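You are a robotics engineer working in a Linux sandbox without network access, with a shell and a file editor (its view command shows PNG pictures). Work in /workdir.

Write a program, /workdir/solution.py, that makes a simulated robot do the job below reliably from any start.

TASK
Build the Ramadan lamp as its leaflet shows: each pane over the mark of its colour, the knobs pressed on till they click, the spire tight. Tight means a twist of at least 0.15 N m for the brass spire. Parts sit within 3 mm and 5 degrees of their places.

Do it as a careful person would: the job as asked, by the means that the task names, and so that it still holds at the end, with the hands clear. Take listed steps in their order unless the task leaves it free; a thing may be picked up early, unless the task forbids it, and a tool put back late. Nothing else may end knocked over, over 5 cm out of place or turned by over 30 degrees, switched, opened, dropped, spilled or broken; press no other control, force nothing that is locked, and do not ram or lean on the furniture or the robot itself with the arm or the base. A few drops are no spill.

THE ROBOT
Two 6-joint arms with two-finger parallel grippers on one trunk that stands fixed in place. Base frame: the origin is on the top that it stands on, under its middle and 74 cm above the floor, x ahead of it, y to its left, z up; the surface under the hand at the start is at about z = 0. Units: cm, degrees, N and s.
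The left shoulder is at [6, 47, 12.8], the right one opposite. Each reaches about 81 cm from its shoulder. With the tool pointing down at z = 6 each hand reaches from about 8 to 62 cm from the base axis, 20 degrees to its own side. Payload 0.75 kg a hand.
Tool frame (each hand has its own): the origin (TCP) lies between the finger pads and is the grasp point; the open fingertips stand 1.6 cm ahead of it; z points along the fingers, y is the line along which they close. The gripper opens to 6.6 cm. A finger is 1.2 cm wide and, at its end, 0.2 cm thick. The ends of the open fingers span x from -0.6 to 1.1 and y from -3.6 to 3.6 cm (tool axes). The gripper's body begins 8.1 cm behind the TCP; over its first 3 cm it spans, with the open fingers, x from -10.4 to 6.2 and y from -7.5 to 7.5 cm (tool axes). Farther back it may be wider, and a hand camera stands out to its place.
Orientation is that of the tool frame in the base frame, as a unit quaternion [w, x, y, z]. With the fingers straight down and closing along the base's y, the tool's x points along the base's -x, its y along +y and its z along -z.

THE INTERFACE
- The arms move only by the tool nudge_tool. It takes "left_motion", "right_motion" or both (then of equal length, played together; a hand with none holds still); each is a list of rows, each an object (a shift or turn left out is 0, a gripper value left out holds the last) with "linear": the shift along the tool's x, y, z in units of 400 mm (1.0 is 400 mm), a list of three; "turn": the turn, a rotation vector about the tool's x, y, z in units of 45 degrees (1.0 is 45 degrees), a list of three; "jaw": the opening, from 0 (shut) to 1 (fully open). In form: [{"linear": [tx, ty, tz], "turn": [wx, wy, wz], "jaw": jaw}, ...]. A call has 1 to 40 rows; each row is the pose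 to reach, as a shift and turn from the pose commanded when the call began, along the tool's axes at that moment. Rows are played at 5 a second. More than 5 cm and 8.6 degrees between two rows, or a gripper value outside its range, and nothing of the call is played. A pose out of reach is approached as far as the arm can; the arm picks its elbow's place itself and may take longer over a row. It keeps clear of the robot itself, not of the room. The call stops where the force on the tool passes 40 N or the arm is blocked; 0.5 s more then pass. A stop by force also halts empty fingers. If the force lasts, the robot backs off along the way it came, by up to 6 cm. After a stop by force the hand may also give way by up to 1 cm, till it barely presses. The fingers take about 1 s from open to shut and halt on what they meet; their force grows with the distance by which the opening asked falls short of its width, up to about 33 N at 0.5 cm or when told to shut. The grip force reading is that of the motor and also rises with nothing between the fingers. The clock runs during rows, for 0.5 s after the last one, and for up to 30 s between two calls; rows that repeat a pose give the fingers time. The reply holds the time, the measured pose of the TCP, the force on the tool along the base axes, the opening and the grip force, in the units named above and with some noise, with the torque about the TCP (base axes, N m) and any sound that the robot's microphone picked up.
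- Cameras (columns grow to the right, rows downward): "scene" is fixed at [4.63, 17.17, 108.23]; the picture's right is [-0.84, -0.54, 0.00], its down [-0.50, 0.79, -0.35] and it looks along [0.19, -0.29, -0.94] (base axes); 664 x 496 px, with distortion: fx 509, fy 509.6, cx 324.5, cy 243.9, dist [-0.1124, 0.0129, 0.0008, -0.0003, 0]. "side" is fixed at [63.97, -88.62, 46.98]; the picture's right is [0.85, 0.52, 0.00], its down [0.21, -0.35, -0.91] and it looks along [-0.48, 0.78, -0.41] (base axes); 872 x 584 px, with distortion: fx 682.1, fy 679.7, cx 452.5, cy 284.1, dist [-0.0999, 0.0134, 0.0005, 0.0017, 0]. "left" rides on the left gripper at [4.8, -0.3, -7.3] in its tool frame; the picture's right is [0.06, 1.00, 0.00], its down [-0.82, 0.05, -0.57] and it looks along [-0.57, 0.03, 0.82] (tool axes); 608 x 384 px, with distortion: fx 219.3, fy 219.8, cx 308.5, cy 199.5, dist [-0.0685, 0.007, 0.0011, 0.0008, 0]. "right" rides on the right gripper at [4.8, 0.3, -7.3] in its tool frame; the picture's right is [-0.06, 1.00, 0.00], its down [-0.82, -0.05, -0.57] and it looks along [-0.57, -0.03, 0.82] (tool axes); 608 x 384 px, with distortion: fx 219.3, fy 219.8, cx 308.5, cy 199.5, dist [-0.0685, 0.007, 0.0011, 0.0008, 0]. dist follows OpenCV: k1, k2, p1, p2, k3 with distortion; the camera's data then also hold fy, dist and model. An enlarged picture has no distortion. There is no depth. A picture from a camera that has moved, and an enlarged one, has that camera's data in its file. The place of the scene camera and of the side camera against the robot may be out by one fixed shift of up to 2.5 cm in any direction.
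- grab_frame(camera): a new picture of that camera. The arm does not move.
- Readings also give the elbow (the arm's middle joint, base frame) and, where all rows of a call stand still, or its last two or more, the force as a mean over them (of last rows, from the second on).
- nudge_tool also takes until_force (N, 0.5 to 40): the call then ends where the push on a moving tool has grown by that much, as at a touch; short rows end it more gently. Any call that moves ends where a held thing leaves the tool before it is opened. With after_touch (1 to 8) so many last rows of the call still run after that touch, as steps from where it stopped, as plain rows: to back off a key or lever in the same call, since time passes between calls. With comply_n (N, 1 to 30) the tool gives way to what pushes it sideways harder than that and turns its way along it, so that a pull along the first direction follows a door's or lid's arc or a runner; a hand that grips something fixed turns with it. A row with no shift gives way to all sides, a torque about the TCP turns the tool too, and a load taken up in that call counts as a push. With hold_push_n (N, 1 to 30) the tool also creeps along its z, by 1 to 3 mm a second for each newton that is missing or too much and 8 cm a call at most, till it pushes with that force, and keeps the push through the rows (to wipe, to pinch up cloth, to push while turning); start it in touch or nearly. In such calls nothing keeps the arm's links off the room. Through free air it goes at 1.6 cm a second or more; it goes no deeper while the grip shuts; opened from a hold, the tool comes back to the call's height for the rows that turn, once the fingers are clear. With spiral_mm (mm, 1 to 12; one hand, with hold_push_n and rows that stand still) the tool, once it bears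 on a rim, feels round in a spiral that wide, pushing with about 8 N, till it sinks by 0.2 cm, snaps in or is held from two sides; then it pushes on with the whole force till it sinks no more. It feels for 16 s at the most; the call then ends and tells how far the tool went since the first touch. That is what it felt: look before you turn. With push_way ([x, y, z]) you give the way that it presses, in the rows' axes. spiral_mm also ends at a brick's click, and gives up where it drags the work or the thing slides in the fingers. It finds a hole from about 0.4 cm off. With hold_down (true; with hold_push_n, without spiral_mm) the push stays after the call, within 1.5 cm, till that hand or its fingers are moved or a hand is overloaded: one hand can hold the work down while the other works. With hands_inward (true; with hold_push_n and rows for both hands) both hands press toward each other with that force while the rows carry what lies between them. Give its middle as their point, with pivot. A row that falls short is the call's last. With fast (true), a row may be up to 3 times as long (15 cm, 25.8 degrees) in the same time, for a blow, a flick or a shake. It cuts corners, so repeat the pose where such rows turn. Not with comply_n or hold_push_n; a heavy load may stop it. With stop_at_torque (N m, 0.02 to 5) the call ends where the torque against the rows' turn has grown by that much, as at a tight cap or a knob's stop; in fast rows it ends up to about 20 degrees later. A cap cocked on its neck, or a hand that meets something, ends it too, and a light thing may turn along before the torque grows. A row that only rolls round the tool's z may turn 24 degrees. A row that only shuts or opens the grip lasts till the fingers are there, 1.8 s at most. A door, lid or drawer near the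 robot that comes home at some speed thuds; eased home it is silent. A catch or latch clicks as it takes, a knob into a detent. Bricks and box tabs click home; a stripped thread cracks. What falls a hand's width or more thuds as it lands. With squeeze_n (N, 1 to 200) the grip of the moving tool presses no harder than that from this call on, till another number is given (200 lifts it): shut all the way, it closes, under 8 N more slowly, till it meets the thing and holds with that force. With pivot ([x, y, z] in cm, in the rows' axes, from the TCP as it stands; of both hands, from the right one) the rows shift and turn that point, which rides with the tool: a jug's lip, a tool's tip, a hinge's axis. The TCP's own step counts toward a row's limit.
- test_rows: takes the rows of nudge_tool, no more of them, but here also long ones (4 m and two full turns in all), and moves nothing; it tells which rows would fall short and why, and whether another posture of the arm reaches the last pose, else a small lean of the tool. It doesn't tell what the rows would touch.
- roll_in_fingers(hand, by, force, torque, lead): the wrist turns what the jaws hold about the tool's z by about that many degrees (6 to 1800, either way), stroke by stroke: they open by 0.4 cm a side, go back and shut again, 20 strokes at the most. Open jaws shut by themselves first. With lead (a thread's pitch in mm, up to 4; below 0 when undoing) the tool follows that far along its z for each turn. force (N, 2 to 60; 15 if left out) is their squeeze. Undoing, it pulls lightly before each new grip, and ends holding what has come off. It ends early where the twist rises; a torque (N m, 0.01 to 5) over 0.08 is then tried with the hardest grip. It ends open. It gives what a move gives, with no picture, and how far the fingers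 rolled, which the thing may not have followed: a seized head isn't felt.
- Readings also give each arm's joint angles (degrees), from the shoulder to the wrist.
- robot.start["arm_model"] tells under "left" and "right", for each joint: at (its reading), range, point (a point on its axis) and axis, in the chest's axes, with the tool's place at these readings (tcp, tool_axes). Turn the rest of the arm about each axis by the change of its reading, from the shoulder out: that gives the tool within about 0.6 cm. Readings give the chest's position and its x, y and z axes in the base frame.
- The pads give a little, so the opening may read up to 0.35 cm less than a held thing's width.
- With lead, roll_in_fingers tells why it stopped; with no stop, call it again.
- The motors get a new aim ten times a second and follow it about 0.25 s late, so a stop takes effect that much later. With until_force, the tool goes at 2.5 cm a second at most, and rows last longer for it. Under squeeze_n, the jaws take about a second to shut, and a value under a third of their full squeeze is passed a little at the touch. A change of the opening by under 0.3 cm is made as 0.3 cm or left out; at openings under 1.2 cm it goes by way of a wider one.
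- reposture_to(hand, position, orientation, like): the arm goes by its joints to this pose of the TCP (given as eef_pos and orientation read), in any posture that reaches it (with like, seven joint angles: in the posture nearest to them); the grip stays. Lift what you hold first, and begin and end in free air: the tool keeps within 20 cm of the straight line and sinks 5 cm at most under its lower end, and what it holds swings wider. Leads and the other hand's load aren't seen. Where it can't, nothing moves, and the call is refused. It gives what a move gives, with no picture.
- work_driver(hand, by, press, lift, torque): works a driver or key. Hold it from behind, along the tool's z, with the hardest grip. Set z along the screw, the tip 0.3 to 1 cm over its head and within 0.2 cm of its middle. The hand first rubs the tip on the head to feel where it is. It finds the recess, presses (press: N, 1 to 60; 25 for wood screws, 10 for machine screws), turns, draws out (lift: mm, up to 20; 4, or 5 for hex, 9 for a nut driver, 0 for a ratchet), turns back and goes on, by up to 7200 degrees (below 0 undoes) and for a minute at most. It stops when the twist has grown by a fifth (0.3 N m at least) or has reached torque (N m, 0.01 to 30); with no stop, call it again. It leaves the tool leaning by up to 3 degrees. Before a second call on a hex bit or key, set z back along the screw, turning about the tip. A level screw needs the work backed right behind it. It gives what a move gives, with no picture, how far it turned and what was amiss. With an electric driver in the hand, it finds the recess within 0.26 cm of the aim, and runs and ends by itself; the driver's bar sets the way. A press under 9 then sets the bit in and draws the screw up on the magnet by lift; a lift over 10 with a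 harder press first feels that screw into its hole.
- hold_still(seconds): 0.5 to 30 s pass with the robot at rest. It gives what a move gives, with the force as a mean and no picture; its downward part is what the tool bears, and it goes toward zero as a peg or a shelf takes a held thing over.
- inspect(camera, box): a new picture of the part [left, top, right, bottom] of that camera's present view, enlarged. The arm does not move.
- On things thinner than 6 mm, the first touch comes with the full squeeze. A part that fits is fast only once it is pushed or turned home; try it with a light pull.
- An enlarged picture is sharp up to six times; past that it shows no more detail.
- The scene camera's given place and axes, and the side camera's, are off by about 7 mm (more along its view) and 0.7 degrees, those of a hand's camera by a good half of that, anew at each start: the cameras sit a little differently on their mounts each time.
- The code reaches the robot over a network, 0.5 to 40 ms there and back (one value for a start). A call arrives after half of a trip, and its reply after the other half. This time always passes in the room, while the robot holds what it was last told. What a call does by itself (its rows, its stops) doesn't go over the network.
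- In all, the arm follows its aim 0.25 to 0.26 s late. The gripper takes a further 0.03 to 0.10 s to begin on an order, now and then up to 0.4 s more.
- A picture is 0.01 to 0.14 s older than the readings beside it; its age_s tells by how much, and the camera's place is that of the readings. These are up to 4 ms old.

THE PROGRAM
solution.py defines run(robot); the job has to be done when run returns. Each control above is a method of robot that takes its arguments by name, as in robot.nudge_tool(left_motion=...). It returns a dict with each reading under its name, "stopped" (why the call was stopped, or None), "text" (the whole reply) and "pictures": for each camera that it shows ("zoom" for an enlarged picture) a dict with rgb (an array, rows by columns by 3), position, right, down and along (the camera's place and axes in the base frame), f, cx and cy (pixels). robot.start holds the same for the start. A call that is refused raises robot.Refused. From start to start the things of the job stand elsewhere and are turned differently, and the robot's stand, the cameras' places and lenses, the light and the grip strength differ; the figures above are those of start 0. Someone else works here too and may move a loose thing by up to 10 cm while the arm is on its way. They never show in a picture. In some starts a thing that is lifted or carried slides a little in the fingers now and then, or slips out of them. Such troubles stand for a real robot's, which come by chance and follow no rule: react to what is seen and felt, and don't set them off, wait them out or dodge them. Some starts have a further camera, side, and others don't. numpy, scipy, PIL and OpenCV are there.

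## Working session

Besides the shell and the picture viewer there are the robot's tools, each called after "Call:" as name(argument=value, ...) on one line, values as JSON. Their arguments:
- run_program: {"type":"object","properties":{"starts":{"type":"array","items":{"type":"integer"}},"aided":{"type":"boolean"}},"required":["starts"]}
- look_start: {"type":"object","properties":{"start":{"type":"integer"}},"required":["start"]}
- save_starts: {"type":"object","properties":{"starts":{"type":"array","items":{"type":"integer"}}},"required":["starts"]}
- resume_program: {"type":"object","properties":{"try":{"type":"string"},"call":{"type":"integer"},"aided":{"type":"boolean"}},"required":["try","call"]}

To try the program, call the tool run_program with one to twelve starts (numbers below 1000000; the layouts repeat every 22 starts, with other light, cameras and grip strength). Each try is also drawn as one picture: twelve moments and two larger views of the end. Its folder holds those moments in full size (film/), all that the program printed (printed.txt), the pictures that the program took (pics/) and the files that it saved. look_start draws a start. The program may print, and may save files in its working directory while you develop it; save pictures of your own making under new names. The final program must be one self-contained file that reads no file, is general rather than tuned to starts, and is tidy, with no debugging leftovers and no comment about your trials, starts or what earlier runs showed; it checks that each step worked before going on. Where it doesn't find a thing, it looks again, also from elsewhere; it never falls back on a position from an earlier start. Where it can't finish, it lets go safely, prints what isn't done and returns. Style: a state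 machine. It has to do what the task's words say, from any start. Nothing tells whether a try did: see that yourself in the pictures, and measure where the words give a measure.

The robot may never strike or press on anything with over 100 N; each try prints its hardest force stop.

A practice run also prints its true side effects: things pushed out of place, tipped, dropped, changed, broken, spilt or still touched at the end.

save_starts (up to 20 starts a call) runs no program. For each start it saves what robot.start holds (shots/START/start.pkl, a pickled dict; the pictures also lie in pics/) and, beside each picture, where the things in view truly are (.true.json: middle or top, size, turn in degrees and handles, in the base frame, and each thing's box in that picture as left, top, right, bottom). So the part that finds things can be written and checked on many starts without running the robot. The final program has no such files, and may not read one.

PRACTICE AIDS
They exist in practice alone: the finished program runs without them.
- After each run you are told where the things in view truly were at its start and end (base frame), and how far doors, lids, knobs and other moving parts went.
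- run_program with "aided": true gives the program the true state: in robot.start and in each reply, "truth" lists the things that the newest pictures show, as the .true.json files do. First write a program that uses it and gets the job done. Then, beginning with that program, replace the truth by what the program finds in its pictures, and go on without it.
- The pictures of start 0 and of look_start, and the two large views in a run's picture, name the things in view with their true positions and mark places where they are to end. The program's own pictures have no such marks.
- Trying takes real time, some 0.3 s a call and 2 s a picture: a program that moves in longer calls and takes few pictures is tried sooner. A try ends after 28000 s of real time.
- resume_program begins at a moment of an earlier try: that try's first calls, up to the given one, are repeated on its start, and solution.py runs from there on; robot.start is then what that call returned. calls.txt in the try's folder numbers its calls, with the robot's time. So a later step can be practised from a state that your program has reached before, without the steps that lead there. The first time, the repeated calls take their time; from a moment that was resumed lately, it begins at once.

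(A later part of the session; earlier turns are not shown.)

```bash
cd /workdir && cat src/i_skills.py
```

```text
from h_plan import *

# ------------------------------------------------------------------------------- handling the parts

RESTING = np.array([0.15, 0.15, 0.03, 1.0, 1.0, 3.0])  # doubts in cm and degrees: about a thing that rests,
IN_FINGERS = np.array([0.3, 0.08, 0.3, 0.8, 4.0, 1.0])  # about a thing in the fingers, along the tool's axes,
ARM_DOUBT = np.array([0.12, 0.12, 0.12, 0.25, 0.25, 0.3])  # and about where a calibrated arm is
COLLAR_PLAY = np.array([0.08, 0.08, 0.02, 0.1, 0.1, 0.6])  # on its pins
PITCH, TIGHT = 0.1, 0.15  # of the spire's thread, in cm and N m


class Lost(Setback):
    """A thing is not where it was believed to be."""

    def __init__(self, thing):
        super().__init__(f"the {thing.kind.name} is not where it was")
        self.thing = thing


def locate(bench, arm, thing, doubt, afresh=False):
    """Measures a resting thing with the arm's camera from where that is; gives how far its pose has changed."""
    shape, before = thing.kind.shape, thing.pose
    view = photograph(arm, thing.middle, shape.radius + 1.5 + doubt)
    others = bench.bodies(thing)
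    pose, fits = recognise(thing, [view], others, doubt, afresh)
    sighting, leeway = Sighting(view, shape, pose, others), min(0.15 * shape.radius, 0.9)
    if shape is not PANE:  # seen from above, its edges are too like those of the rack
        search_edges([sighting], shift(*carry(pose, shape.middle)), RESTING, [leeway, leeway, 0, 0, 0, 8], 3)
    note("locate", thing.kind.name, round(fits, 2), round(sighting.agreeing, 2), carry(sighting.pose, shape.middle), round(lean(sighting.pose)), view=view, bodies=[(shape, sighting.pose)])
    if fits < (0.3 if shape is PANE else 0.55):
        raise Lost(thing)
    thing.pose = sighting.pose
    bench.set_down(thing)
    return norm(thing.middle - carry(before, shape.middle))


def examine(bench, thing):
    """A close look at a thing from above, to see where and how it lies."""
    arm = min(bench.arms, key=lambda arm: norm(arm.shoulder[:3, 3] - thing.middle))
    bench.take_over(arm)
    bench.face(arm, thing, thing.kind.shape.radius + np.array([14, 18, 24]), [0, 12, 25, 40], lambda ways: 4 * ways[:, 2])
    locate(bench, arm, thing, 0.8, afresh=thing.kind.shape.radius < 3)


def sight(bench, arms, thing, seat, axes, doubt, limits):
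    """Measures a part and the lamp at its seat together, with the arms' cameras and in the first arm's reckoning.

    Gives the poses of the part and of the seat, and the share of the part's edges that the pictures bear out.
    """
    shape, base, hands = thing.kind.shape, bench.the(seat.base), bench.left.bodies + bench.right.bodies
    focus = (carry(bench.pose_of(seat), (0, 0, seat.entry)) + 2 * thing.middle) / 3
    landmarks = [(base, ())] + ([(bench.the(collar), (3,))] if seat.kind is knob else [])
    of_part, groups = [], []
    for arm, apart in zip(arms, ((), (2,))):
        close = photograph(arm, *((thing.middle, shape.radius + 1) if shape.radius > 3 else (focus, 3.4)))
        wide = photograph(arm, (base.middle + focus) / 2, base.kind.shape.radius + 1)
        of_part.append(Sighting(close, shape, thing.pose, bench.bodies(thing) + hands, (0, *apart)))
        groups.append([Sighting(view, *mark.body, bench.bodies(mark) + hands, (*own, 1, *apart))
                       for mark, own in landmarks for view in (close, wide)])
    of_lamp, first, last = sum(groups, []), groups[0][0], groups[-1][0]
    doubts = [(axes, doubt), (shift(*focus), 1.5 * ARM_DOUBT), (shift(*focus), ARM_DOUBT), (base.pose, COLLAR_PLAY)]
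    search_edges(of_lamp, base.pose, 1.5 * ARM_DOUBT, [1.5, 1.5, 0, 0, 0, 12], 2)
    for group in groups:
        if agreeing(group) < 0.7 and sum(sighting.points for sighting in group) > 120:
            search_edges(group, shift(*focus), 1.5 * ARM_DOUBT, [0.6, 0.6, 0.5, 0, 0, 0], 3)
    match_together(of_lamp, doubts, (0.2, *FINE))
    of_part[-1].pose = last.pose @ inv(first.pose) @ thing.pose
    search_edges(of_part, axes, doubt, limits)
    match_together(of_part + of_lamp, doubts, FINE)
    note("sight", thing.kind.name, six_of(inv(axes) @ of_part[0].pose @ inv(thing.pose) @ axes), "base", carry(first.pose @ inv(base.pose), focus) - focus,
         carry(last.pose @ inv(first.pose), focus) - focus, " ".join("%.2f/%d" % (s.agreeing, s.points) for s in of_part + of_lamp), sightings=of_part + of_lamp)
    if agreeing(of_lamp) < 0.45 and sum(sighting.points for sighting in of_lamp) > 100:
        raise Lost(base)
    if norm(carry(first.pose @ inv(base.pose), focus) - focus) > 0.35 and agreeing(of_lamp) > 0.65:
        bench.move_lamp(shift(*(first.pose - base.pose)[:2, 3]) @ bench.the(frame).pose)
    return of_part[0].pose, first.pose @ seat.place, agreeing(of_part)


def faces(arm, thing):
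    """Whether a thing lies in the part of the camera's picture above the fingers."""
    x, y, z = carry(inv(arm.tool @ arm.eye), thing.middle)
    return 5 < z < 45 and abs(x) < z and -0.8 * z < y < 0.3 * z


def watch(bench, arm, thing, seat):
    """Brings the other camera to where it sees this arm's part, and the seat, from the side."""
    other, across = bench.other(arm), arm.tool[:3, 1]
    bench.back_out(other)
    other.set_jaw(JAW)
    bench.face(other, thing, thing.kind.shape.radius + np.array([15, 20, 26, 33]), [50, 65, 80],
               lambda ways: np.minimum(abs(ways @ across), 0.8) - ways[:, 2], np.linspace(-seat.hover, 3, 4))


def close_in(bench, move):
    """Brings the open hand before a grip and has a last look; gives the grip's pose and the side from which it is taken."""
    arm, thing, grip = move.arm, move.thing, move.grip
    bench.take_over(arm, grip.opening)
    pose = thing.pose @ move.twin
    way = away(pose @ grip.pose)
    bench.come_to(arm, pose @ grip.pose, way, LOOK)
    if thing in bench.lamp:
        limits = [0.5, 0.5 * (thing.kind.shape is not PANE), 0, 0, 0, 0]
        pose, move.place, _ = sight(bench, [arm], thing, move.seat, thing.pose, RESTING, limits)
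    elif locate(bench, arm, thing, 0.4) > 0.8:
        raise Setback(f"the {thing.kind.name} has shifted")
    else:
        pose = thing.rest = thing.pose
    return pose @ move.twin @ grip.pose, way


def grasp(bench, move):
    """Shuts the fingers on a part that lies on the table or sits on its seat."""
    arm, thing, grip = move.arm, move.thing, move.grip
    tool, way = close_in(bench, move)
    reach = 0.8 + min(carry(thing.pose, thing.kind.shape.corners)[:, 2].max() - carry(tool, PAD)[2], 2.2)
    arm.step_to(shift(*way * (reach + 0.6)) @ tool, 1.2)
    left = arm.feed(tool, way, step=0.3, push=0.6, beyond=grip.deeper)
    arm.ease(way)
    note("at grip", round(left, 2), arm.miss(tool, PAD), arm.force)
    if left > 0.5:
        raise Setback(f"the fingers do not get down beside the {thing.kind.name}")
    off = six_of(inv(arm.tool) @ tool)
    arm.set_jaw(0)
    note("width", arm.width)
    if not -0.45 < arm.width - grip.width < 0.25 or arm.width < 0.08:
        arm.set_jaw(grip.opening)
        raise Setback(f"the fingers have not got the {thing.kind.name}")
    arm.held, arm.grip = thing, motion(off * (1, 0, 1, 0, 1, 0)) @ inv(grip.pose)


def push_out(bench, thing):
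    """Pushes a part that is hemmed in along the table with the shut fingers."""
    arm, tool, stroke = plan_push(bench, thing)
    note("push", arm.side, round(180 - lean(tool)), stroke)
    bench.take_over(arm, 0)
    bench.come_to(arm, tool, UP, 2.5)
    if arm.feed(tool, step=0.3, push=0.5) > 0.5:
        raise Setback(f"the fingers do not get down behind the {thing.kind.name}")
    left = arm.feed(shift(*stroke) @ tool, -unit(stroke), step=0.5, push=0.8)
    note("pushed", round(left, 2), arm.force)
    arm.ease(-unit(stroke))
    thing.pose = shift(*unit(stroke) * max(norm(stroke) - left - 0.7, 0)) @ thing.pose
    arm.step_to(shift(*UP - 0.7 * unit(stroke)) @ arm.tool, 0.6)
    bench.back_out(arm)


def lift(bench, arm):
    arm.step_to(shift(z=1.5) @ arm.tool, 0.6)
    bench.back_out(arm)


def draw_off(arm, height):
    """Raises the held part out of its guide, unless it sticks there; gives whether it has come."""
    left = arm.feed(shift(z=height) @ arm.tool, -UP, step=0.4, push=0.8, steer=False)
    note("drawn", round(left, 2), arm.force)
    arm.ease(-UP)
    return left < 0.3


def let_go(arm, opening):
    arm.ease()
    thing, arm.held = arm.held, None
    thing.pose = arm.tool @ arm.grip
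    arm.set_jaw(opening)
    arm.step_to(shift(z=1.2) @ arm.tool, 0.6)


def put_down(bench, move):
    arm = move.arm
    tool = move.goal @ inv(arm.grip)
    bench.park(bench.other(arm))
    bench.come_to(arm, tool, UP, 1.5)
    arm.feed(tool, step=0.2, push=0.4, beyond=1.2)
    note("put", arm.miss(tool, PAD), arm.force)
    let_go(arm, move.grip.opening)
    move.thing.pose = shift(*(move.thing.pose - move.goal)[:2, 3]) @ move.goal
    bench.back_out(arm)


def centre_pane(arm):
    """Finds where the held pane's plane lies by its colour; seen edge-on, its edges are too like those of its grooves."""
    pose = arm.tool @ arm.grip
    view = photograph(arm, carry(pose, PANE.middle), PANE.radius + 1)
    pose, _ = match_outline(PANE, arm.held.kind.colour, pose, [view], 0.15 * np.eye(6)[Y], arm.tool, arm.bodies, (0.1, 0.06))
    note("centred", (inv(arm.tool) @ pose - arm.grip)[1, 3])
    arm.grip = inv(arm.tool) @ pose


def line_up(bench, move, arms):
    """Measures the held part against its seat; gives the pose of the tool at which it sits there."""
    arm, thing = move.arm, move.thing
    thing.pose = arm.tool @ arm.grip
    slide = [1.5, 0 if thing.kind.shape is PANE else 0.2, 1.5, 0, 30, 0]  # how far it may have slid in the fingers
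    pose, place, seen = sight(bench, arms, thing, move.seat, arm.tool @ shift(*PAD - (0, 0, 0.6)), IN_FINGERS, slide)
    if len(arms) > 1:
        if seen < 0.55:
            raise Setback(f"the {thing.kind.name} is not to be made out in the fingers")
        arm.grip = inv(arm.tool) @ pose
    move.place = place
    return place @ move.goal @ inv(arm.grip)


def feed_in(arm, seat, tool):
    """Lowers a part that is lined up into its guide and along that; gives how far it has stayed above its place."""
    foot = arm.grip[:3, 3]
    left = arm.feed(shift(z=seat.entry + 0.1) @ tool, point=foot, push=0.6)
    note("over", arm.miss(tool, foot), arm.force)
    if left < 0.5 and seat.kind is spire:
        arm.feed(tool, point=foot, step=0.1, steer=False, push=0.35)
    elif left < 0.5 and arm.feed(shift(z=max(seat.entry - 0.6, 0)) @ tool, point=foot, steer=False, push=0.7) < 0.25:
        note("in", round(arm.lead, 2), arm.miss(tool, foot), arm.force)
        arm.feed(tool, point=foot, step=0.4, steer=False, push=0.6, beyond=0.4)
    note("home", round(arm.lead, 2), arm.miss(tool, foot), arm.force)
    arm.ease()
    return arm.miss(tool, foot)[2]


def insert(bench, move):
    """Lines the held part up over its seat and feeds it in, till both cameras show that it may be let go."""
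    arm, thing, seat = move.arm, move.thing, move.seat
    arms, hover = [arm, bench.other(arm)], shift(z=seat.hover)
    goal = bench.pose_of(seat) @ move.goal
    bench.come_to(arm, goal @ inv(arm.grip), UP, max(seat.hover + 1.3, PIN_TOP + 1.5 - goal[2, 3]))
    if thing.kind.shape is PANE:
        centre_pane(arm)
    arm.step_to(hover @ line_up(bench, move, [arm]), 1.0)
    thing.pose = arm.tool @ arm.grip
    watch(bench, arm, thing, seat)
    near_enough = 0.6 if seat.kind is spire else max(0.45, seat.entry / 4)
    fed = False
    for attempt in range(8):
        tool = line_up(bench, move, arms)
        off = inv(move.place) @ arm.tool @ arm.grip
        note("off", six_of(inv(move.goal) @ off))
        if fed and off[2, 3] < near_enough and norm(off[:2, 3]) < 0.45:
            return
        rise = seat.hover - carry(off, thing.kind.shape.corners)[:, 2].min()
        if rise > 0.3 and not draw_off(arm, rise) and fed:
            return
        if attempt == 7 or not allowed(arm.solve(np.array([tool, hover @ tool]))).all():
            break
        tool = shift(*turn(Z, 137 * attempt)[:3, 0] * np.interp(attempt, [1, 5], [0, 0.2])) @ tool  # later tries go round about
        arm.step_to(hover @ tool, 0.6)
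        fed = lean(off) < 4 and feed_in(arm, seat, tool) < near_enough + 0.1
        if arm.clicked:
            return
    raise Setback(f"the {thing.kind.name} does not go in")


def press(arm, point, most):
    """Presses a knob straight down, at a point in the tool's axes, till it clicks.
    A light push is left on it, for the least pull takes it off again."""
    floor, added = carry(arm.tool, point)[2] - 0.5, 0
    while not arm.clicked and arm.force[2] < most and carry(arm.tool, point)[2] > floor and added < 1.6 * most:
        arm.bear_down(point, 3.5)
        added += 3.5
        if arm.force[2] > 21 and not arm.clicked:
            arm.sway(point, 6)
        note("press", round(carry(arm.tool, point)[2] - floor + 0.3, 2), arm.force, arm.width)
    if added > 4:
        arm.bear_down(point, 4 - added)


def press_on_tip(bench, move):
    """Presses a knob that is on its pin with a flank of the shut fingers, which cannot slip there."""
    arm, tip = move.arm, carry(inv(move.grip.pose), KNOB_TIP)
    tool = bench.pose_of(move.seat) @ move.twin @ move.grip.pose
    bench.take_over(arm, 0)
    bench.come_to(arm, tool, UP, 1.6)
    arm.clicked = False
    left = arm.feed(tool, point=tip, step=0.2, push=0.5, beyond=1.0)
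    note("on tip", round(left, 2), arm.miss(tool, tip), arm.force)
    if abs(left) < 0.8:
        press(arm, tip, 33)
    arm.ease()
    arm.step_to(shift(z=2) @ arm.tool, 0.6)
    bench.back_out(arm)


def roll_range(bench, arm):
    """The angles between which the last joint may turn where the hand is."""
    angles = fan(150, 15)
    q = np.c_[np.tile(arm.q[:5], (len(angles), 1)), angles]
    blocked = angles[gaps(arm, q, bench.obstacles(), arm.width)[1] < 0.5]
    return (blocked[blocked < arm.q[5]].max(initial=-165) + 15, blocked[blocked > arm.q[5]].min(initial=165) - 15)


def twist(arm, axis, end):
    """Turns the held spire about its rod till the last joint is at an angle; gives whether it is tight before that."""
    torques, ceiling = [0] * 4, (arm.tool @ arm.grip)[2, 3]
    while end - arm.q[5] > 7 and len(torques) < 45:
        pose = arm.tool @ arm.grip
        arm.step_to(shift(*axis, min(pose[2, 3], ceiling)) @ turn(Z, heading(pose[:3, 0]) - min(end - arm.q[5], 13)) @ inv(arm.grip))
        torques.append(abs(arm.torque[2]))
        note("twist", "%.2f" % torques[-1], (arm.tool @ arm.grip)[:3, 3] - (*axis, 24), arm.width, round(arm.force[2]))
        if max(torques[-4:]) > TIGHT + 0.1 and np.mean(torques[-4:]) > TIGHT:
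            return True
    return False


def screw(bench, move):
    """Turns the held spire down its thread, stroke by stroke; gives whether it has been tight in two grips running."""
    arm, axis, tight = move.arm, move.place[:2, 3], False
    bench.park(bench.other(arm))
    first, last = roll_range(bench, arm)
    height = min((arm.tool @ arm.grip - move.place)[2, 3], 0.5)
    for _ in range(16):
        arm.set_jaw(4.8)
        arm.adjust(np.eye(6)[5] * ((max(first, min(arm.q[5], last - 90)) if tight else first) - arm.q[5]))
        arm.grip = inv(move.grip.pose)
        arm.settle(shift(*axis, move.place[2, 3] + height) @ turn(Z, heading((arm.tool @ arm.grip)[:3, 0])) @ move.grip.pose, 0.08, PAD)
        arm.slacken()
        arm.set_jaw(0)
        if abs(arm.width - move.grip.width) > 0.45:
            raise Setback("the fingers have not got the spire")
        arm.bear_down(PAD, 3)
        begin, was_tight = arm.q[5], tight
        tight = twist(arm, axis, last)
        note("stroke", tight, round(arm.q[5] - begin))
        if tight and was_tight and arm.q[5] - begin < 80:
            return True
        height = max(0, height - PITCH * (arm.q[5] - begin) / 360)
    return False


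def sits(bench, seat, height):
    """Whether a part, as it was last measured, stands straight on its seat and less than a height above its place."""
    off = inv(bench.pose_of(seat)) @ seat.thing.pose
    within = abs(off[1, 3]) < 0.4 if seat.kind.shape is PANE else norm(off[:2, 3]) < 0.25  # a pane's sides are hidden
    return within and off[2, 3] < height and lean(off) < 4.5


def look_at_seat(bench, arm, seat):
    """Measures a part against its seat with both cameras, from new places if need be; gives whether it is there."""
    thing, other = seat.thing, bench.other(arm)
    for attempt in range(3):
        if attempt or not faces(other, thing):
            watch(bench, arm, thing, seat)
        if attempt or not faces(arm, thing):
            watch(bench, other, thing, seat)
        limits = [0.5, 0.5 * bool(attempt or seat.kind.shape is not PANE), 0.5 + attempt * seat.entry / 2, 6 * attempt, 6 * attempt, 0]
        pose, place, seen = sight(bench, [arm, other], thing, seat, thing.pose, RESTING * (1, 1, 5, 1, 1, 1), limits)
        note("seated", six_of(inv(place) @ pose), round(seen, 2))
        if seen > 0.55:
            thing.pose = bench.pose_of(seat) @ inv(place) @ pose
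            return True
        bench.setbacks += 1
    return False


def pull_frame(bench, arm, grip, poses):
    """Slides the frame along the table by one post, till it is there or the post begins to slip."""
    lamp = bench.the(frame)
    bench.take_over(arm, 3.0)
    bench.come_to(arm, poses[0] @ grip, UP, 6)
    sighting = Sighting(photograph(arm, lamp.middle, 10), *lamp.body, bench.bodies(lamp))
    match_together([sighting], [(lamp.pose, 1.5 * ARM_DOUBT)])
    note("before pull", round(sighting.agreeing, 2))
    if sighting.agreeing < 0.55:
        raise Lost(lamp)
    arm.step_to(shift(z=3.8) @ poses[0] @ grip, 1.0)
    if arm.feed(poses[0] @ grip, step=0.5, push=0.6) > 0.5:
        raise Setback("the fingers do not get round the post")
    arm.set_jaw(0)
    note("post", arm.width)
    width, taut = arm.width, shift(*(poses[1] @ grip - poses[0] @ grip)[:3, 3]) @ arm.tool  # the pull comes before the turn
    try:
        for tool in [taut, *poses[2::2][:-1] @ grip, poses[-1] @ grip]:
            arm.step_to(tool, 0.7)
            note("pull", arm.miss(tool, PAD), arm.force, arm.width)
            if arm.width < width - 0.2:
                break
    except Setback:
        raise Lost(lamp)
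    finally:
        pose = arm.tool @ inv(grip)
        bench.move_lamp(shift(*pose[:2, 3]) @ turn(Z, heading(pose[:3, 0])) @ inv(poses[0]) @ lamp.pose)
        arm.set_jaw(3.6)
    bench.back_out(arm)
```

```bash
cd /workdir && cat src/h_plan.py
```

```text
from g_survey import *

# -------------------------------------------------------------------------------- choosing grips

LOOK = 4.5  # how far from a grip the hand stops for a last look
HOP = 5.0  # the cost of putting a part down and gripping it anew


def away(tool):
    """The direction from which the open hand comes to a grip."""
    return unit(UP - tool[..., :3, 2])


def lift_needed(kind, pose, obstacles):
    """How far a part has to be lifted from a pose to have room to travel."""
    lifts = np.arange(1, 22, 0.5)
    points = carry(shift(z=lifts) @ pose, kind.shape.skin(1.0))
    return lifts[np.argmax((obstacles.gap(points) >= ROOM) & (points[..., 2].min(-1) >= 3))] + 0.3


def soreness(arm, q):
    """A cost for postures that are like those in which steps have failed."""
    return 3 * np.sum(abs(q[:, None] - np.reshape(arm.sore, (-1, 6))).max(-1) < 20, 1)


def grip_costs(arm, kind, poses, lifts, obstacles, final=False):
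    """The cost of each grip on a part at each of these poses, in each of the part's twin turns."""
    tools = poses[:, None, None] @ kind.twins @ np.array([grip.pose for grip in kind.grips])[:, None]
    costs = np.full(tools.shape[:3], np.inf)
    sound = (abs(tools[..., 2, 1]) < 0.12) & (tools[..., 2, 2] < 0.05) & (carry(tools, PAD)[..., 2] > 0)
    for number, grip in enumerate(kind.grips):
        which, twin = np.nonzero(sound[:, number] & (grip.final or not final))
        tool = tools[which, number, twin]
        stations = [tool, shift(*away(tool).T * LOOK) @ tool, shift(z=np.asarray(lifts)[which]) @ tool]
        q = arm.solve(np.array(stations))
        keep = np.flatnonzero(allowed(q).all(0) & np.all(np.ptp(q, axis=0) < 60, -1))
        tips, body = gaps(arm, q[0, keep], obstacles, grip.opening)
        tips, body, keep = (values[(tips >= 0.05) & (body >= 0.8)] for values in (tips, body, keep))
        raised = arm.solve(shift(z=1.5) @ tool[keep])
        spare = np.min([off_body(arm, at, grip.opening) for at in (*q[:2, keep], raised)], 0)
        free = (np.minimum(*gaps(arm, q[1, keep], obstacles, grip.opening)) >= 0.5) & (spare > 0.1)
        margin = np.minimum(q[:, keep] - LOWEST, HIGHEST - q[:, keep]).min((0, 2), initial=99)
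        cost = (grip.cost + ((180 - lean(tool[keep])) / 50) ** 2 + 3 * np.maximum(0.3 - tips, 0) + 0.7 * (MARGINS[-1] - body)
                + np.maximum(1 - margin / 15, 0) ** 2 + abs(q[0, keep, 5]) / 500
                + 1.5 * np.maximum(1 - spare, 0) + soreness(arm, q[0, keep]))
        costs[which[keep[free]], number, twin[keep[free]]] = cost[free]
    return costs


def can_grip(bench, kind, pose, obstacles):
    """Whether either hand has a fair grip on a part at a pose."""
    lifts = [lift_needed(kind, pose, obstacles)]
    return any(grip_costs(arm, kind, pose[None], lifts, obstacles).min() < 4.5 for arm in bench.arms)


def free_spots(bench, thing, avoid):
    """Places on the table with the most room, at which a thing may be put down."""
    room, points = bench.room(thing, avoid=avoid), map_points()
    reach = np.min([norm(points - arm.shoulder[:2, 3]) for arm in bench.arms], 0)
    merit = np.where((room > thing.kind.shape.radius + 1.2) & (reach < 52) & (points[..., 0] > 4), np.minimum(room, 10), -99)
    merit -= 0.12 * norm(points - (24, 0))
    spots = []
    while merit.max() > -50 and len(spots) < 14:
        spots.append(points[np.unravel_index(merit.argmax(), CELLS)])
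        merit[norm(points - spots[-1]) < 9] = -99
    return spots


@dataclass
class Move:
    """One grip on a thing: it is taken at one of its twin poses and let go at another pose."""
    arm: Arm
    thing: Thing
    grip: Grip
    twin: np.ndarray
    goal: np.ndarray  # in the axes of the seat, if there is one
    seat: Seat
    place: np.ndarray = None  # the seat's pose as this arm's camera saw it last


class HemmedIn(Setback):
    """There is no room for the fingers round a part."""


def plan(bench, thing, seats=(), avoid=False, begun=None):
    """The first move on the cheapest way to one of the seats or, with none given, to a spot off the mask avoid.

    A move that is begun goes on in the grip that the fingers have now.
    """
    kind, obstacles = thing.kind, bench.obstacles(thing)
    if begun:
        kind = replace(kind, grips=[replace(begun.grip, pose=inv(begun.arm.grip)), *kind.grips])

    def costs_at(poses, final=False):
        lifts = [lift_needed(kind, pose, obstacles) for pose in poses]
        return np.array([grip_costs(arm, kind, np.array(poses), lifts, obstacles, final) for arm in bench.arms]).swapaxes(0, 1)

    def links(here, there):
        return (here.min(-1)[:, None] + there.min(-1)).min((2, 3))

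    goals, start = [bench.pose_of(seat) for seat in seats], costs_at([thing.pose])
    start += bench.whims(start.shape[:3] + (1,))
    if begun:
        start[:] = np.inf
        start[0, bench.arms.index(begun.arm), 0, 0] = 0
    if not np.isfinite(start).any():
        raise HemmedIn(f"there is no room to grip the {kind.name}")
    ends = costs_at(goals, True) if seats else start[:0]
    onward = np.zeros(len(seats))
    if links(start, ends).min(initial=np.inf) > HOP + 4:
        rests = [rest for rest in kind.rests if rest is kind.rests[0] or lean(rest.pose) < 1]
        stops = [shift(*spot) @ turn(Z, yaw) @ rest.pose for spot in free_spots(bench, thing, avoid)
                 for rest in rests for yaw in rest.few_yaws if kind.shape is not PANE]
        stops += [thing.rest] if begun and thing.rest is not None else []
        if stops:
            costs = costs_at(stops)
            further = HOP + norm(np.array(stops)[:, :2, 3] - (24, 0)) / 25 + (links(costs, ends).min(1) if seats else 0)
            further = np.minimum(further, HOP + (links(costs, costs) + further).min(1))
            goals, ends, onward = goals + stops, np.concatenate([ends, costs]), np.concatenate([onward, further])
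    ends += bench.whims(ends.shape)
    totals = start.min(-1) + ends.min(-1) + onward[:, None, None]
    if not np.isfinite(totals).any():
        raise Setback(f"there is no way to bring the {kind.name} to its place")
    goal, arm, grip = np.unravel_index(totals.argmin(), totals.shape)
    plan.cost = totals.min()
    first, last = kind.twins[start[0, arm, grip].argmin()], kind.twins[ends[goal, arm, grip].argmin()]
    goal, seat = (last, seats[goal]) if goal < len(seats) else (goals[goal] @ last, None)
    return Move(bench.arms[arm], thing, kind.grips[grip], first, goal, seat)


def plan_on_seat(bench, seat, choice):
    """The best of a choice of grips on a part that is on its seat."""
    thing, obstacles = seat.thing, bench.obstacles(seat.thing)
    costs = np.array([grip_costs(arm, replace(thing.kind, grips=choice), thing.pose[None], [seat.hover + 1.3], obstacles, True)[0]
                      for arm in bench.arms])
    if not np.isfinite(costs).any():
        raise Setback(f"there is no room to get at the {thing.kind.name}")
    arm, grip, twin = np.unravel_index(np.argmin(costs + bench.whims(costs.shape)), costs.shape)
    twin = thing.kind.twins[twin]
    return Move(bench.arms[arm], thing, choice[grip], twin, twin, seat)


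def plan_push(bench, thing):
    """How to push a part that is hemmed in toward where it can be gripped: (arm, the tool's first pose, its stroke)."""
    kind, room, lengths = thing.kind, bench.room(thing), np.arange(17)
    with_it, without_it = bench.obstacles(), bench.obstacles(thing)
    aside, height, yaw, slant, roll = grid([-0.4, 0, 0.4], [0.6, 0.85], fan(90, 30), [0, 12, 24, 40], np.arange(0, 360, 30))
    postures = shift(0, aside, height) @ turn(Z, yaw) @ turn(Y, 180 - slant) @ turn(Z, roll - yaw) @ shift(*-PAD)
    postures, merits = (values[(slant > 0) | (yaw == 0)] for values in (postures, (slant / 50) ** 2 + abs(aside) + 2 * height))
    corners, options = carry(thing.pose, kind.shape.corners), []
    footing = corners[corners[:, 2] < thing.support + 0.05].mean(0)
    for bearing in np.arange(0, 360, 15):
        strays = (lean(thing.pose) > 45) * (4 if bearing % 90 else bearing % 180 == 0)  # what lies rolls only across its axis
        course = turn(Z, heading(thing.pose[:3, 2]) + bearing)
        way = course[:3, 0]
        spare = room[cells(thing.middle + np.outer(lengths, way))]
        free = lengths[np.logical_and.accumulate(spare > min(spare[0], kind.shape.radius) - 0.3)]
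        needed = next((n for n in free[2:-2:3] if can_grip(bench, kind, shift(*n * way) @ thing.pose, without_it)), 0)
        behind = ((corners - footing) @ way).min() - 1.0
        for arm in bench.arms if needed else ():
            tools = shift(*footing[:2], thing.support) @ course @ shift(behind) @ postures
            costs = merits + needed / 5 + strays
            for ahead, above in [(0, 0), (0, 3)] + [(n, 0) for n in np.arange(1.5, needed + 3.5, 1.5)]:
                station = shift(*ahead * way + above * UP) @ tools
                q = arm.solve(station)
                good = allowed(q)
                good[good] = off_body(arm, q[good], 0) > 0.3
                tips, body = gaps(arm, q[good], without_it if ahead else with_it, 0)
                costs = costs[good] + np.maximum(0.4 - tips, 0) + 0.05 * (MARGINS[-1] - body) + soreness(arm, q[good]) / 5
                tools, costs = (values[(tips >= 0.05) & (body >= 0.8)] for values in (tools[good], costs))
                if ahead > 2 and len(tools):
                    options.append((costs.min() + max(needed + 2 - ahead, 0), arm, tools[costs.argmin()], ahead * way))
    if not options:
        raise Setback(f"there is no way to get at the {kind.name}")
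    return min(options, key=lambda option: option[0])[1:]


# -------------------------------------------------------------------------- a site for the frame

POST_GRIPS = [shift(6.32, 0, 11.2) @ turn(Z, side) @ turn(Y, 180) @ shift(-PAD[0]) for side in (90, -90)]


def trail(pose, bearing, length):
    """The poses of the frame as the post on its x axis is pulled along a straight line, for each cm."""
    steps = np.arange(length + 1)
    lag = 2 * np.degrees(np.arctan(np.tan(np.radians(bearing) / 2) * np.exp(-steps / PIN_CIRCLE)))
    return pose @ shift(PIN_CIRCLE) @ turn(Z, bearing) @ shift(steps) @ turn(Z, -lag) @ shift(-PIN_CIRCLE)


def by_panes(bench):
    """The two arms, first the one that fetches the panes."""
    panes = np.mean([thing.middle for thing in bench.loose if thing.kind.shape in (PANE, RACK)] or [UP], 0)
    return sorted(bench.arms, key=lambda arm: norm(arm.shoulder[:3, 3] - panes))


def site_faults(bench, poses):
    """By how many cm the frame is too far from the two arms at these poses, or too near to the mast."""
    places = poses[..., :2, 3]
    near, far = (norm(places - arm.shoulder[:2, 3]) for arm in by_panes(bench))
    return (np.maximum(near - 44, 0) + 0.4 * np.maximum(far - 56, 0)
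            + np.maximum(17.5 - norm(places), 0) + np.maximum(14 - places[..., 0], 0))


def pane_trouble(bench, pose):
    """The cost of the grip at the most awkward seat for a pane, with the frame at a pose."""
    places, obstacles = pose @ SIXFOLD @ shift(0, PANE_PLANE, DECK), Obstacles(bench.ground, [(FRAME, pose)])
    lifts = [lift_needed(red_pane, place, obstacles) for place in places]
    return min(grip_costs(by_panes(bench)[0], red_pane, places, lifts, obstacles, True).min((1, 2)).max(), 5)


def plan_pull(bench):
    """How best to draw the frame within reach: (arm, grip, its poses, the loose things in the way), or None."""
    lamp = bench.the(frame)
    faults = site_faults(bench, lamp.pose) + pane_trouble(bench, lamp.pose)
    if faults < 2:
        return None
    loose = [thing for thing in bench.loose if thing.kind in (candle, knob, spire, blue_bead, white_bead)]
    room = bench.room(*bench.lamp, *loose)
    rim = hexagon([(7.4, 0)])[0]
    rim = np.vstack([rim, (rim + np.roll(rim, 1, 0)) / 2])
    obstacles, options = bench.obstacles(*bench.lamp), []
    for corner, bearing in itertools.product(SIXFOLD, fan(60, 10)):
        poses = trail(lamp.pose @ corner, bearing, 30)
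        spare = room[cells(carry(poses, rim))].min(1)
        local = np.array([carry(inv(poses), thing.middle)[:, :2] for thing in loose]).reshape(-1, len(poses), 2)
        distance = (local @ SIXFOLD[:, :2, 1].T).max(-1) - 7.4 - np.reshape([min(t.kind.shape.radius, 2) for t in loose], (-1, 1))
        hit = np.logical_or.accumulate(distance < np.minimum(0.8, distance[:, :1] - 0.1), 1)
        cost = (site_faults(bench, poses) + 1.2 * hit.sum(0) + 0.4 * np.sum((distance < 3) & ~hit, 0)
                + 0.04 * np.arange(len(poses)) + abs(bearing) / 60 + 0.3 * np.maximum(2.5 - spare, 0))
        cost[np.logical_or.accumulate(spare < min(1.0, spare[0] - 0.2))] = np.inf
        for arm, grip in itertools.product(bench.arms, POST_GRIPS):
            q = arm.solve(np.array([poses @ grip, shift(z=7) @ poses @ grip]))
            good = allowed(q).all(0) & (abs(np.diff(q[0, :, 5], prepend=q[0, 0, 5])) < 40) & np.isfinite(cost)
            good[good] = np.minimum(*gaps(arm, q[0, good], obstacles, 3)) > 0.7
            last = np.where(np.logical_and.accumulate(good), cost, np.inf).argmin()
            if last > 1:
                options.append((cost[last], arm, grip, poses[:last + 1], [t for t, h in zip(loose, hit[:, last]) if h]))
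    if not options:
        return None
    options = sorted(options, key=lambda option: option[0])[:16]
    _, arm, grip, poses, in_the_way = min(options, key=lambda option: option[0] + pane_trouble(bench, option[3][-1]))
    if site_faults(bench, poses[-1]) + pane_trouble(bench, poses[-1]) > faults - 0.7:
        return None
    for thing in loose:
        if thing not in in_the_way and norm((thing.middle - poses[-1, :3, 3])[:2]) < 18:
            afterward = Obstacles(bench.ground, bench.bodies(*bench.lamp, thing) + [(LAMP_BODY, poses[-1])])
            if not can_grip(bench, thing.kind, thing.pose, afterward):
                in_the_way.append(thing)
    return arm, grip, poses, in_the_way
```

```bash
cd /workdir && cat src/f_bench.py
```

```text
from e2_things import *

# --------------------------------------------------------------------------------------- the bench

WHOLE_TABLE = [(x, y * side) for side in (1, -1) for y, row in ((48, (54, 37, 20)), (28, (3, 20, 37, 54)), (6, (54, 37, 20, 3)))
               for x in row]


def places_round(point, radius):
    return point[:2] + radius * np.array([(0, 0), (1, 0), (0.3, 1), (-0.8, 0.6), (-0.8, -0.6), (0.3, -1)])


def unseen_ground():
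    """Heights to keep above while the table has not been looked at."""
    return np.maximum(16 + 2.2 * np.maximum(map_points()[..., 0] - 50, 0), robot_ground())


def robot_ground():
    """Heights of the camera mast, which leans back, and of the arms' feet."""
    x, y = np.moveaxis(map_points(), -1, 0)
    mast, foot = np.hypot(np.maximum(x, 0), y), np.hypot(np.maximum(x - 6, 0), abs(y) - 47)
    return np.select([mast < 2.6, mast < 3.7, mast < 4.9, (foot < 5.5) & (x > 0), foot < 6.9, foot < 10.6],
                     [np.maximum(17 - 2.9 * x, 12), 12, 7, 21, 9.5, 1.0], 0).astype(np.float32)


class Bench:
    """What is known of the table, and the arms' safe ways over it."""

    def __init__(self, robot):
        self.left, self.right = self.arms = [Arm(robot, "left"), Arm(robot, "right")]
        self.ground = unseen_ground()
        self.table = None  # a mask of its top on the map
        self.things = []
        self.steps = []  # the leaflet's steps, each a list of seats
        self.haze = np.zeros(CELLS, np.float32)  # heights that a lost thing may reach
        self.setbacks = 0  # since the last part was fitted

    @property
    def seats(self):
        return sum(self.steps, [])

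    @property
    def lamp(self):
        """The frame and all that is on it."""
        return [self.the(frame)] + [seat.thing for seat in self.seats if seat.thing]

    @property
    def loose(self):
        return [thing for thing in self.things if thing not in self.lamp]

    def move_lamp(self, pose):
        change = shift(*pose[:2, 3]) @ turn(Z, heading(pose[:3, 0])) @ inv(self.the(frame).pose)
        for thing in self.lamp:
            thing.pose = change @ thing.pose

    def whims(self, shape):
        """Random costs, so that a choice that has failed is not made again and again."""
        return np.random.default_rng().random(shape) * min(0.6 * self.setbacks, 3)

    def forget(self, thing):
        self.things.remove(thing)
        self.haze[footprint(*thing.body, 10)] = thing.kind.shape.corners[:, 2].max() + WOOD_TOP

    def lacks(self, kind):
        return kind.count - sum(thing.kind is kind for thing in self.things)

    def the(self, kind):
        return next(thing for thing in self.things if thing.kind is kind)

    def pose_of(self, seat):
        return self.the(seat.base).pose @ seat.place

    def set_down(self, thing):
        """Gives a thing the height of the top that lies under it."""
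        cell = cells(thing.middle)
        on_wood = any(footprint(*other.body, 0)[cell] for other in self.things if other.kind in (board, rack))
        top = WOOD_TOP if on_wood else min(self.ground[cell], WOOD_TOP) if thing.kind is collar else robot_ground()[cell]
        thing.pose = shift(z=top - thing.support) @ thing.pose

    def other(self, arm):
        return self.right if arm is self.left else self.left

    def bodies(self, *without):
        return [thing.body for thing in self.things if thing not in without]

    def obstacles(self, *without):
        return Obstacles(np.maximum(self.ground, self.haze), self.bodies(*without, self.left.held, self.right.held))

    def room(self, *without, avoid=False):
        """For each cell of the map, how far the bare table reaches round it."""
        taken = np.any([footprint(*body, 0) for body in self.bodies(*without)], 0) | avoid
        return cv2.distanceTransform((self.table & (self.ground == 0) & ~taken).astype(np.uint8), cv2.DIST_L2, 5) * CELL

    def roomy(self, arm, alone=False):
        """A test for joint readings at which the arm and its load may travel."""
        obstacles, other = self.obstacles(), self.other(arm)
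        load = carry(arm.grip, arm.held.kind.shape.skin(1.0)) if arm.held else None
        points = coarse_points(other, other.q)
        least = 0 if alone else min(ARMS_APART, apart(arm, arm.q, points) - 0.4)
        return lambda q: is_clear(arm, q, obstacles, load) & (apart(arm, q, points) > least)

    def back_out(self, arm):
        """Raises the hand, straight up if it can, till it has room to travel."""
        roomy, tool = self.roomy(arm, alone=True), arm.tool
        if roomy(arm.q).all():
            return
        homeward = unit((arm.shoulder - tool)[:3, 3] * (1, 1, 0))
        routes = [arm.solve(shift(*np.outer(unit(way), np.arange(0, 24, 0.7))) @ tool)
                  for way in (UP, UP - tool[:3, 2], UP + homeward, UP - homeward, UP + unit(tool[:3, 3] * (1, 1, 0)), homeward)]
        routes.append(np.clip(arm.q - np.outer(np.arange(35), np.eye(6)[1]), LOWEST + 1, HIGHEST - 1))  # by the shoulder alone
        choices = []
        for route in routes:
            route = route[passable(arm.q, route)]
            good = roomy(route)
            if good.any():
                spare = off_body(arm, route[:good.argmax() + 1], arm.width)
                choices.append((np.any(spare < np.minimum(spare[0] + 0.1 * np.arange(len(spare)), 0.4)), route[:len(spare)]))
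        if choices:
            arm.follow(sorted(choices, key=lambda choice: choice[0])[max(arm.balks - 1, 0) % len(choices)][1], 2.0)

    def go(self, arm, q):
        self.back_out(arm)
        arm.realign()
        ends = [[end, *arm.solve(shift(z=[4, 9, 15]) @ arm.links(end)[2])] for end in (arm.q, q)]
        arm.follow(find_route(*ends, self.roomy(arm)))

    def come_to(self, arm, tool, way, distance):
        """Brings the hand to a distance from a pose, travelling the last of it along the way toward that pose."""
        for rise in (way, UP):
            poses = shift(*np.outer(rise, np.arange(0, 22, 0.5))) @ shift(*way * distance) @ tool
            q = arm.solve(poses)
            q = q[np.logical_and.accumulate(allowed(q))]
            good = self.roomy(arm)(q) & np.logical_and.accumulate(off_body(arm, q, arm.width) > -0.2)
            if good.any():
                break
        else:
            arm.sore.append(arm.solve(tool))
            raise Setback("no room for the hand to come in")
        first = good.argmax()
        first += first > 0 and good[first + 1:first + 2].any()
        self.go(arm, q[first])
        arm.settle(poses[first], 0.25, tries=2)
        if first:
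            arm.step_to(poses[0], 1.0)

    def park(self, arm):
        side = np.sign(arm.shoulder[1, 3])
        q = arm.solve(shift(26, 42 * side, 29) @ turn(Y, 180))
        if abs(q - arm.q).max() > 5:
            self.go(arm, q)

    def viewpoints(self, arm, point, distances, slants, pitch=24):
        """Joint readings and camera poses that show a point in the part of the picture above the fingers."""
        distance, slant, azimuth, roll = grid(distances, slants, np.arange(0, 360, 30), np.arange(0, 360, 30))
        cameras = (shift(*point) @ turn(Z, azimuth) @ turn(Y, slant) @ shift(z=distance) @ turn(X, 180)
                   @ turn(Z, roll) @ turn(X, -pitch))[(slant > 0) | (azimuth == 0)]
        q = arm.solve(cameras @ inv(arm.eye))
        return q[allowed(q)], cameras[allowed(q)]

    def face(self, arm, thing, distances, slants, liking=lambda ways: 0, strokes=(0,)):
        """Moves a camera to where it sees most of a thing; liking rates the directions from the thing to it.
        It leaves room for the other hand to rise and sink by the strokes."""
        q, cameras = self.viewpoints(arm, thing.middle, distances, slants)
        other = self.other(arm)
        swept = carry(shift(z=strokes), coarse_points(other, other.q))
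        places, place = np.unique(cameras[:, :3, 3].round(2), axis=0, return_inverse=True)
        points = carry(thing.pose, thing.kind.shape.skin(thing.kind.shape.radius / 2))
        blockers = self.bodies(thing) + other.bodies
        hidden = np.array([np.any([shape.hides(shift(*-eye) @ pose, points - eye) for shape, pose in blockers], 0).mean()
                           for eye in places])
        rays = cameras[:, :3, 3] - thing.middle
        cost = (4 * hidden + self.whims(len(places)) / 3)[place.ravel()] + norm(rays) / 15 - liking(unit(rays))
        cost += norm(q - arm.q) / 500 + balanced(q)
        roomy = self.roomy(arm)
        for batch in np.array_split(q[np.argsort(cost)], len(q) // 60 + 1):
            for choice in batch[roomy(batch) & (apart(arm, batch, swept) > ARMS_APART + 0.5)][:1]:
                return self.go(arm, choice)
        raise Setback(f"the {arm.side} camera cannot face the {thing.kind.name}")

    def take_over(self, arm, opening=JAW):
        """Makes an empty hand ready for work, with the other one out of its way."""
        self.back_out(arm)
        self.park(self.other(arm))
        arm.set_jaw(opening)

    def sweep(self, places=WHOLE_TABLE):
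        """Wide pictures of these places on the table."""
        views = []
        for place in places:
            arm = self.left if place[1] > 0 else self.right
            arm = self.other(arm) if arm.held else arm
            self.take_over(arm)
            q, cameras = self.viewpoints(arm, (*place, 0), [34, 38], [0, 10, 20, 30], 28)
            cost = norm(cameras[:, :2, 3] - place) + 15 * abs(cameras[:, 0, 0]) + 0.03 * norm(q - arm.q)
            q = q[np.argsort(cost + 4 * self.whims(len(q)))[:150]]
            for choice in q[self.roomy(arm)(q)][:1]:
                self.go(arm, choice)
                views.append(photograph(arm))
        return views


def seen_from_above(view, image, height):
    """A picture of a view laid onto the map at a height."""
    lens = np.array([[view.focal, 0, view.centre[0]], [0, view.focal, view.centre[1]], [0, 0, 1]])
    plane = np.array([[0, CELL, CORNER[0]], [CELL, 0, CORNER[1]], [0, 0, height], [0, 0, 1]])
    return cv2.warpPerspective(image, lens @ inv(view.pose)[:3] @ plane, CELLS[::-1], flags=cv2.INTER_LINEAR | cv2.WARP_INVERSE_MAP)


def spot_frame(views):
    """The frame is the only brass thing that fills a disc as wide as its deck."""
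    guesses = []
    for view in views:
        brass = seen_from_above(view, view.tint("brass"), DECK - 1)
        filled = cv2.filter2D(brass, -1, disc(6.6) / disc(6.6).sum())
        cell = np.unravel_index(filled.argmax(), CELLS)
        guesses.append((filled[cell], CORNER + CELL * np.array(cell), view))
    found = []
    for _, place, view in sorted(guesses, key=lambda guess: -guess[0])[:4]:
        for yaw in (0, 20, 40):
            found.append(measure_frame(view, shift(*place) @ turn(Z, yaw), 1.0, 8))
    pose, share = max(found, key=lambda result: result[1])
    if share < 0.4:
        raise Setback("the frame is not to be seen")
    return shift(*pose[:2, 3]) @ turn(Z, heading(pose[:3, 0]))


def measure_frame(view, pose, doubt, yaw_doubt):
    spread = np.array([doubt, doubt, doubt, 2 * doubt, 2 * doubt, yaw_doubt])
    pose, _ = match_outline(FRAME, "brass", pose, [view], spread, pose @ shift(z=5), blurs=(1.2, 0.6, 0.3, 0.15)[int(doubt < 1):])
    sighting = Sighting(view, FRAME, pose, [])
    search_edges([sighting], pose @ shift(z=5), spread, [0.4, 0.4, 0.4, 0, 0, 3], 2)
    return sighting.pose, sighting.agreeing


def fit_errors(sightings, frame):
    """Sets the arms' errors so that all sightings (view, frame's pose in the camera's axes) agree.

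    Gives the frame's pose and each sighting's misfit in cm.
    """
    marks = hexagon([(7, 0), (5.6, PIN_TOP)]).reshape(-1, 3)
    arms = list(dict.fromkeys(view.arm for view, _ in sightings))
    doubts = np.array([[0.6, 0.6, 0.2, 0.4, 0.4, 0.2], [2.0] * 6, [0.2] * 6, [0.4] * 3 + [0.6] * 3])
    lasting = 3 + doubts.size * len(arms)  # the further unknowns are the joints' jitter at each sighting

    def misfits(x, jitter):
        pose = frame @ motion(np.c_[x[:, :2], np.zeros((len(x), 3)), x[:, 2]])
        rows = []
        for (view, seen), stray in zip(sightings, np.split(jitter * x[:, lasting:], len(sightings), 1)):
            errors = x[:, 3:lasting].reshape(len(x), -1, 4, 6)[:, arms.index(view.arm)] * doubts
            q = displaced(view.q, motion(errors[:, 0])) + stray
            camera = view.arm.links(q, errors)[2] @ view.arm.mount @ motion(errors[:, 3])
            expected, wanted = carry(inv(camera) @ pose, marks), carry(seen, marks)
            rows.append((expected[..., :2] / expected[..., 2:] - wanted[:, :2] / wanted[:, 2:]) * wanted[:, 2:])
        return np.stack(rows, 1).reshape(len(x), len(sightings), -1)

    x = least_squares(lambda x: np.c_[misfits(x, 0.03).reshape(len(x), -1) / 0.03, x[:, 3:]], lasting + 6 * len(sightings), 4)
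    for arm, errors in zip(arms, x[3:lasting].reshape(-1, 4, 6) * doubts):
        arm.correct(errors)
    return frame @ shift(x[0], x[1]) @ turn(Z, x[2]), np.sqrt(np.mean(misfits(x[None], 0)[0] ** 2, 1))


def calibrate(bench, pose):
    """Finds each arm's errors from pictures of the frame, taken in very different postures.

    Gives the frame's pose and the views.
    """
    sightings = []
    for arm in bench.arms[::-1]:
        bench.take_over(arm)
        q, _ = bench.viewpoints(arm, carry(pose, (0, 0, 6)), [28, 35], [0, 15, 30, 45], 22)
        q = q[bench.roomy(arm)(q) & ~balanced(q)]
        chosen, seen = [q[norm(q - q.mean(0)).argmin()]], 0
        while len(chosen) < 12:
            chosen.append(q[(norm((q[:, None] - chosen) * (2, 1.5, 1.2, 1, 1, 0.4)).min(1) + 10 * bench.whims(len(q))).argmax()])
        while chosen:
            bench.go(arm, chosen.pop(norm(np.array(chosen) - arm.q).argmin()))
            view = photograph(arm, carry(pose, (0, 0, 6)), 12 if seen < 2 else 10)
            found, share = measure_frame(view, pose, *((1.5, 4) if seen < 3 else (0.5, 1.5)))
            note("cal", arm.side, round(share, 2))
            if share > 0.65:
                sightings.append((view, inv(view.pose) @ found))
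                pose, misfits = fit_errors(sightings, pose)
                seen += 1
            elif seen + len(chosen) < 8:
                break
        while seen > 8 and misfits.max() > 0.075:
            del sightings[misfits.argmax()]
            pose, misfits = fit_errors(sightings, pose)
            seen -= 1
        if seen < 8 or misfits.max() > 0.1:
            raise Setback("the pictures of the frame do not agree")
    note("calibrated", six_of(pose), misfits)
    return pose, [view for view, _ in sightings]


def read_marks(views, pose):
    """How red the mark on each side of the frame is, from -1 for green to 1."""
    redness = []
    for side in pose @ SIXFOLD:
        points, total, weight = carry(side, [(x, 6.76, 3.11) for x in np.linspace(-1.5, 1.5, 7)]), 0, 30
        for view in views:
            size = unit(view.pose[:3, 3] - points[3]) @ side[:3, 1] * view.scale(points[3])
            shown = view.inside(view.pixels(points)) & ~view.hidden(points, view.blockers)
            if size > 3.5 and shown.any():
                total += size * sample((view.tint("red") - view.tint("green")).astype(np.float32), view.pixels(points[shown])).sum()
                weight += size * shown.sum()
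        redness.append(total / weight)
    return np.array(redness)
```

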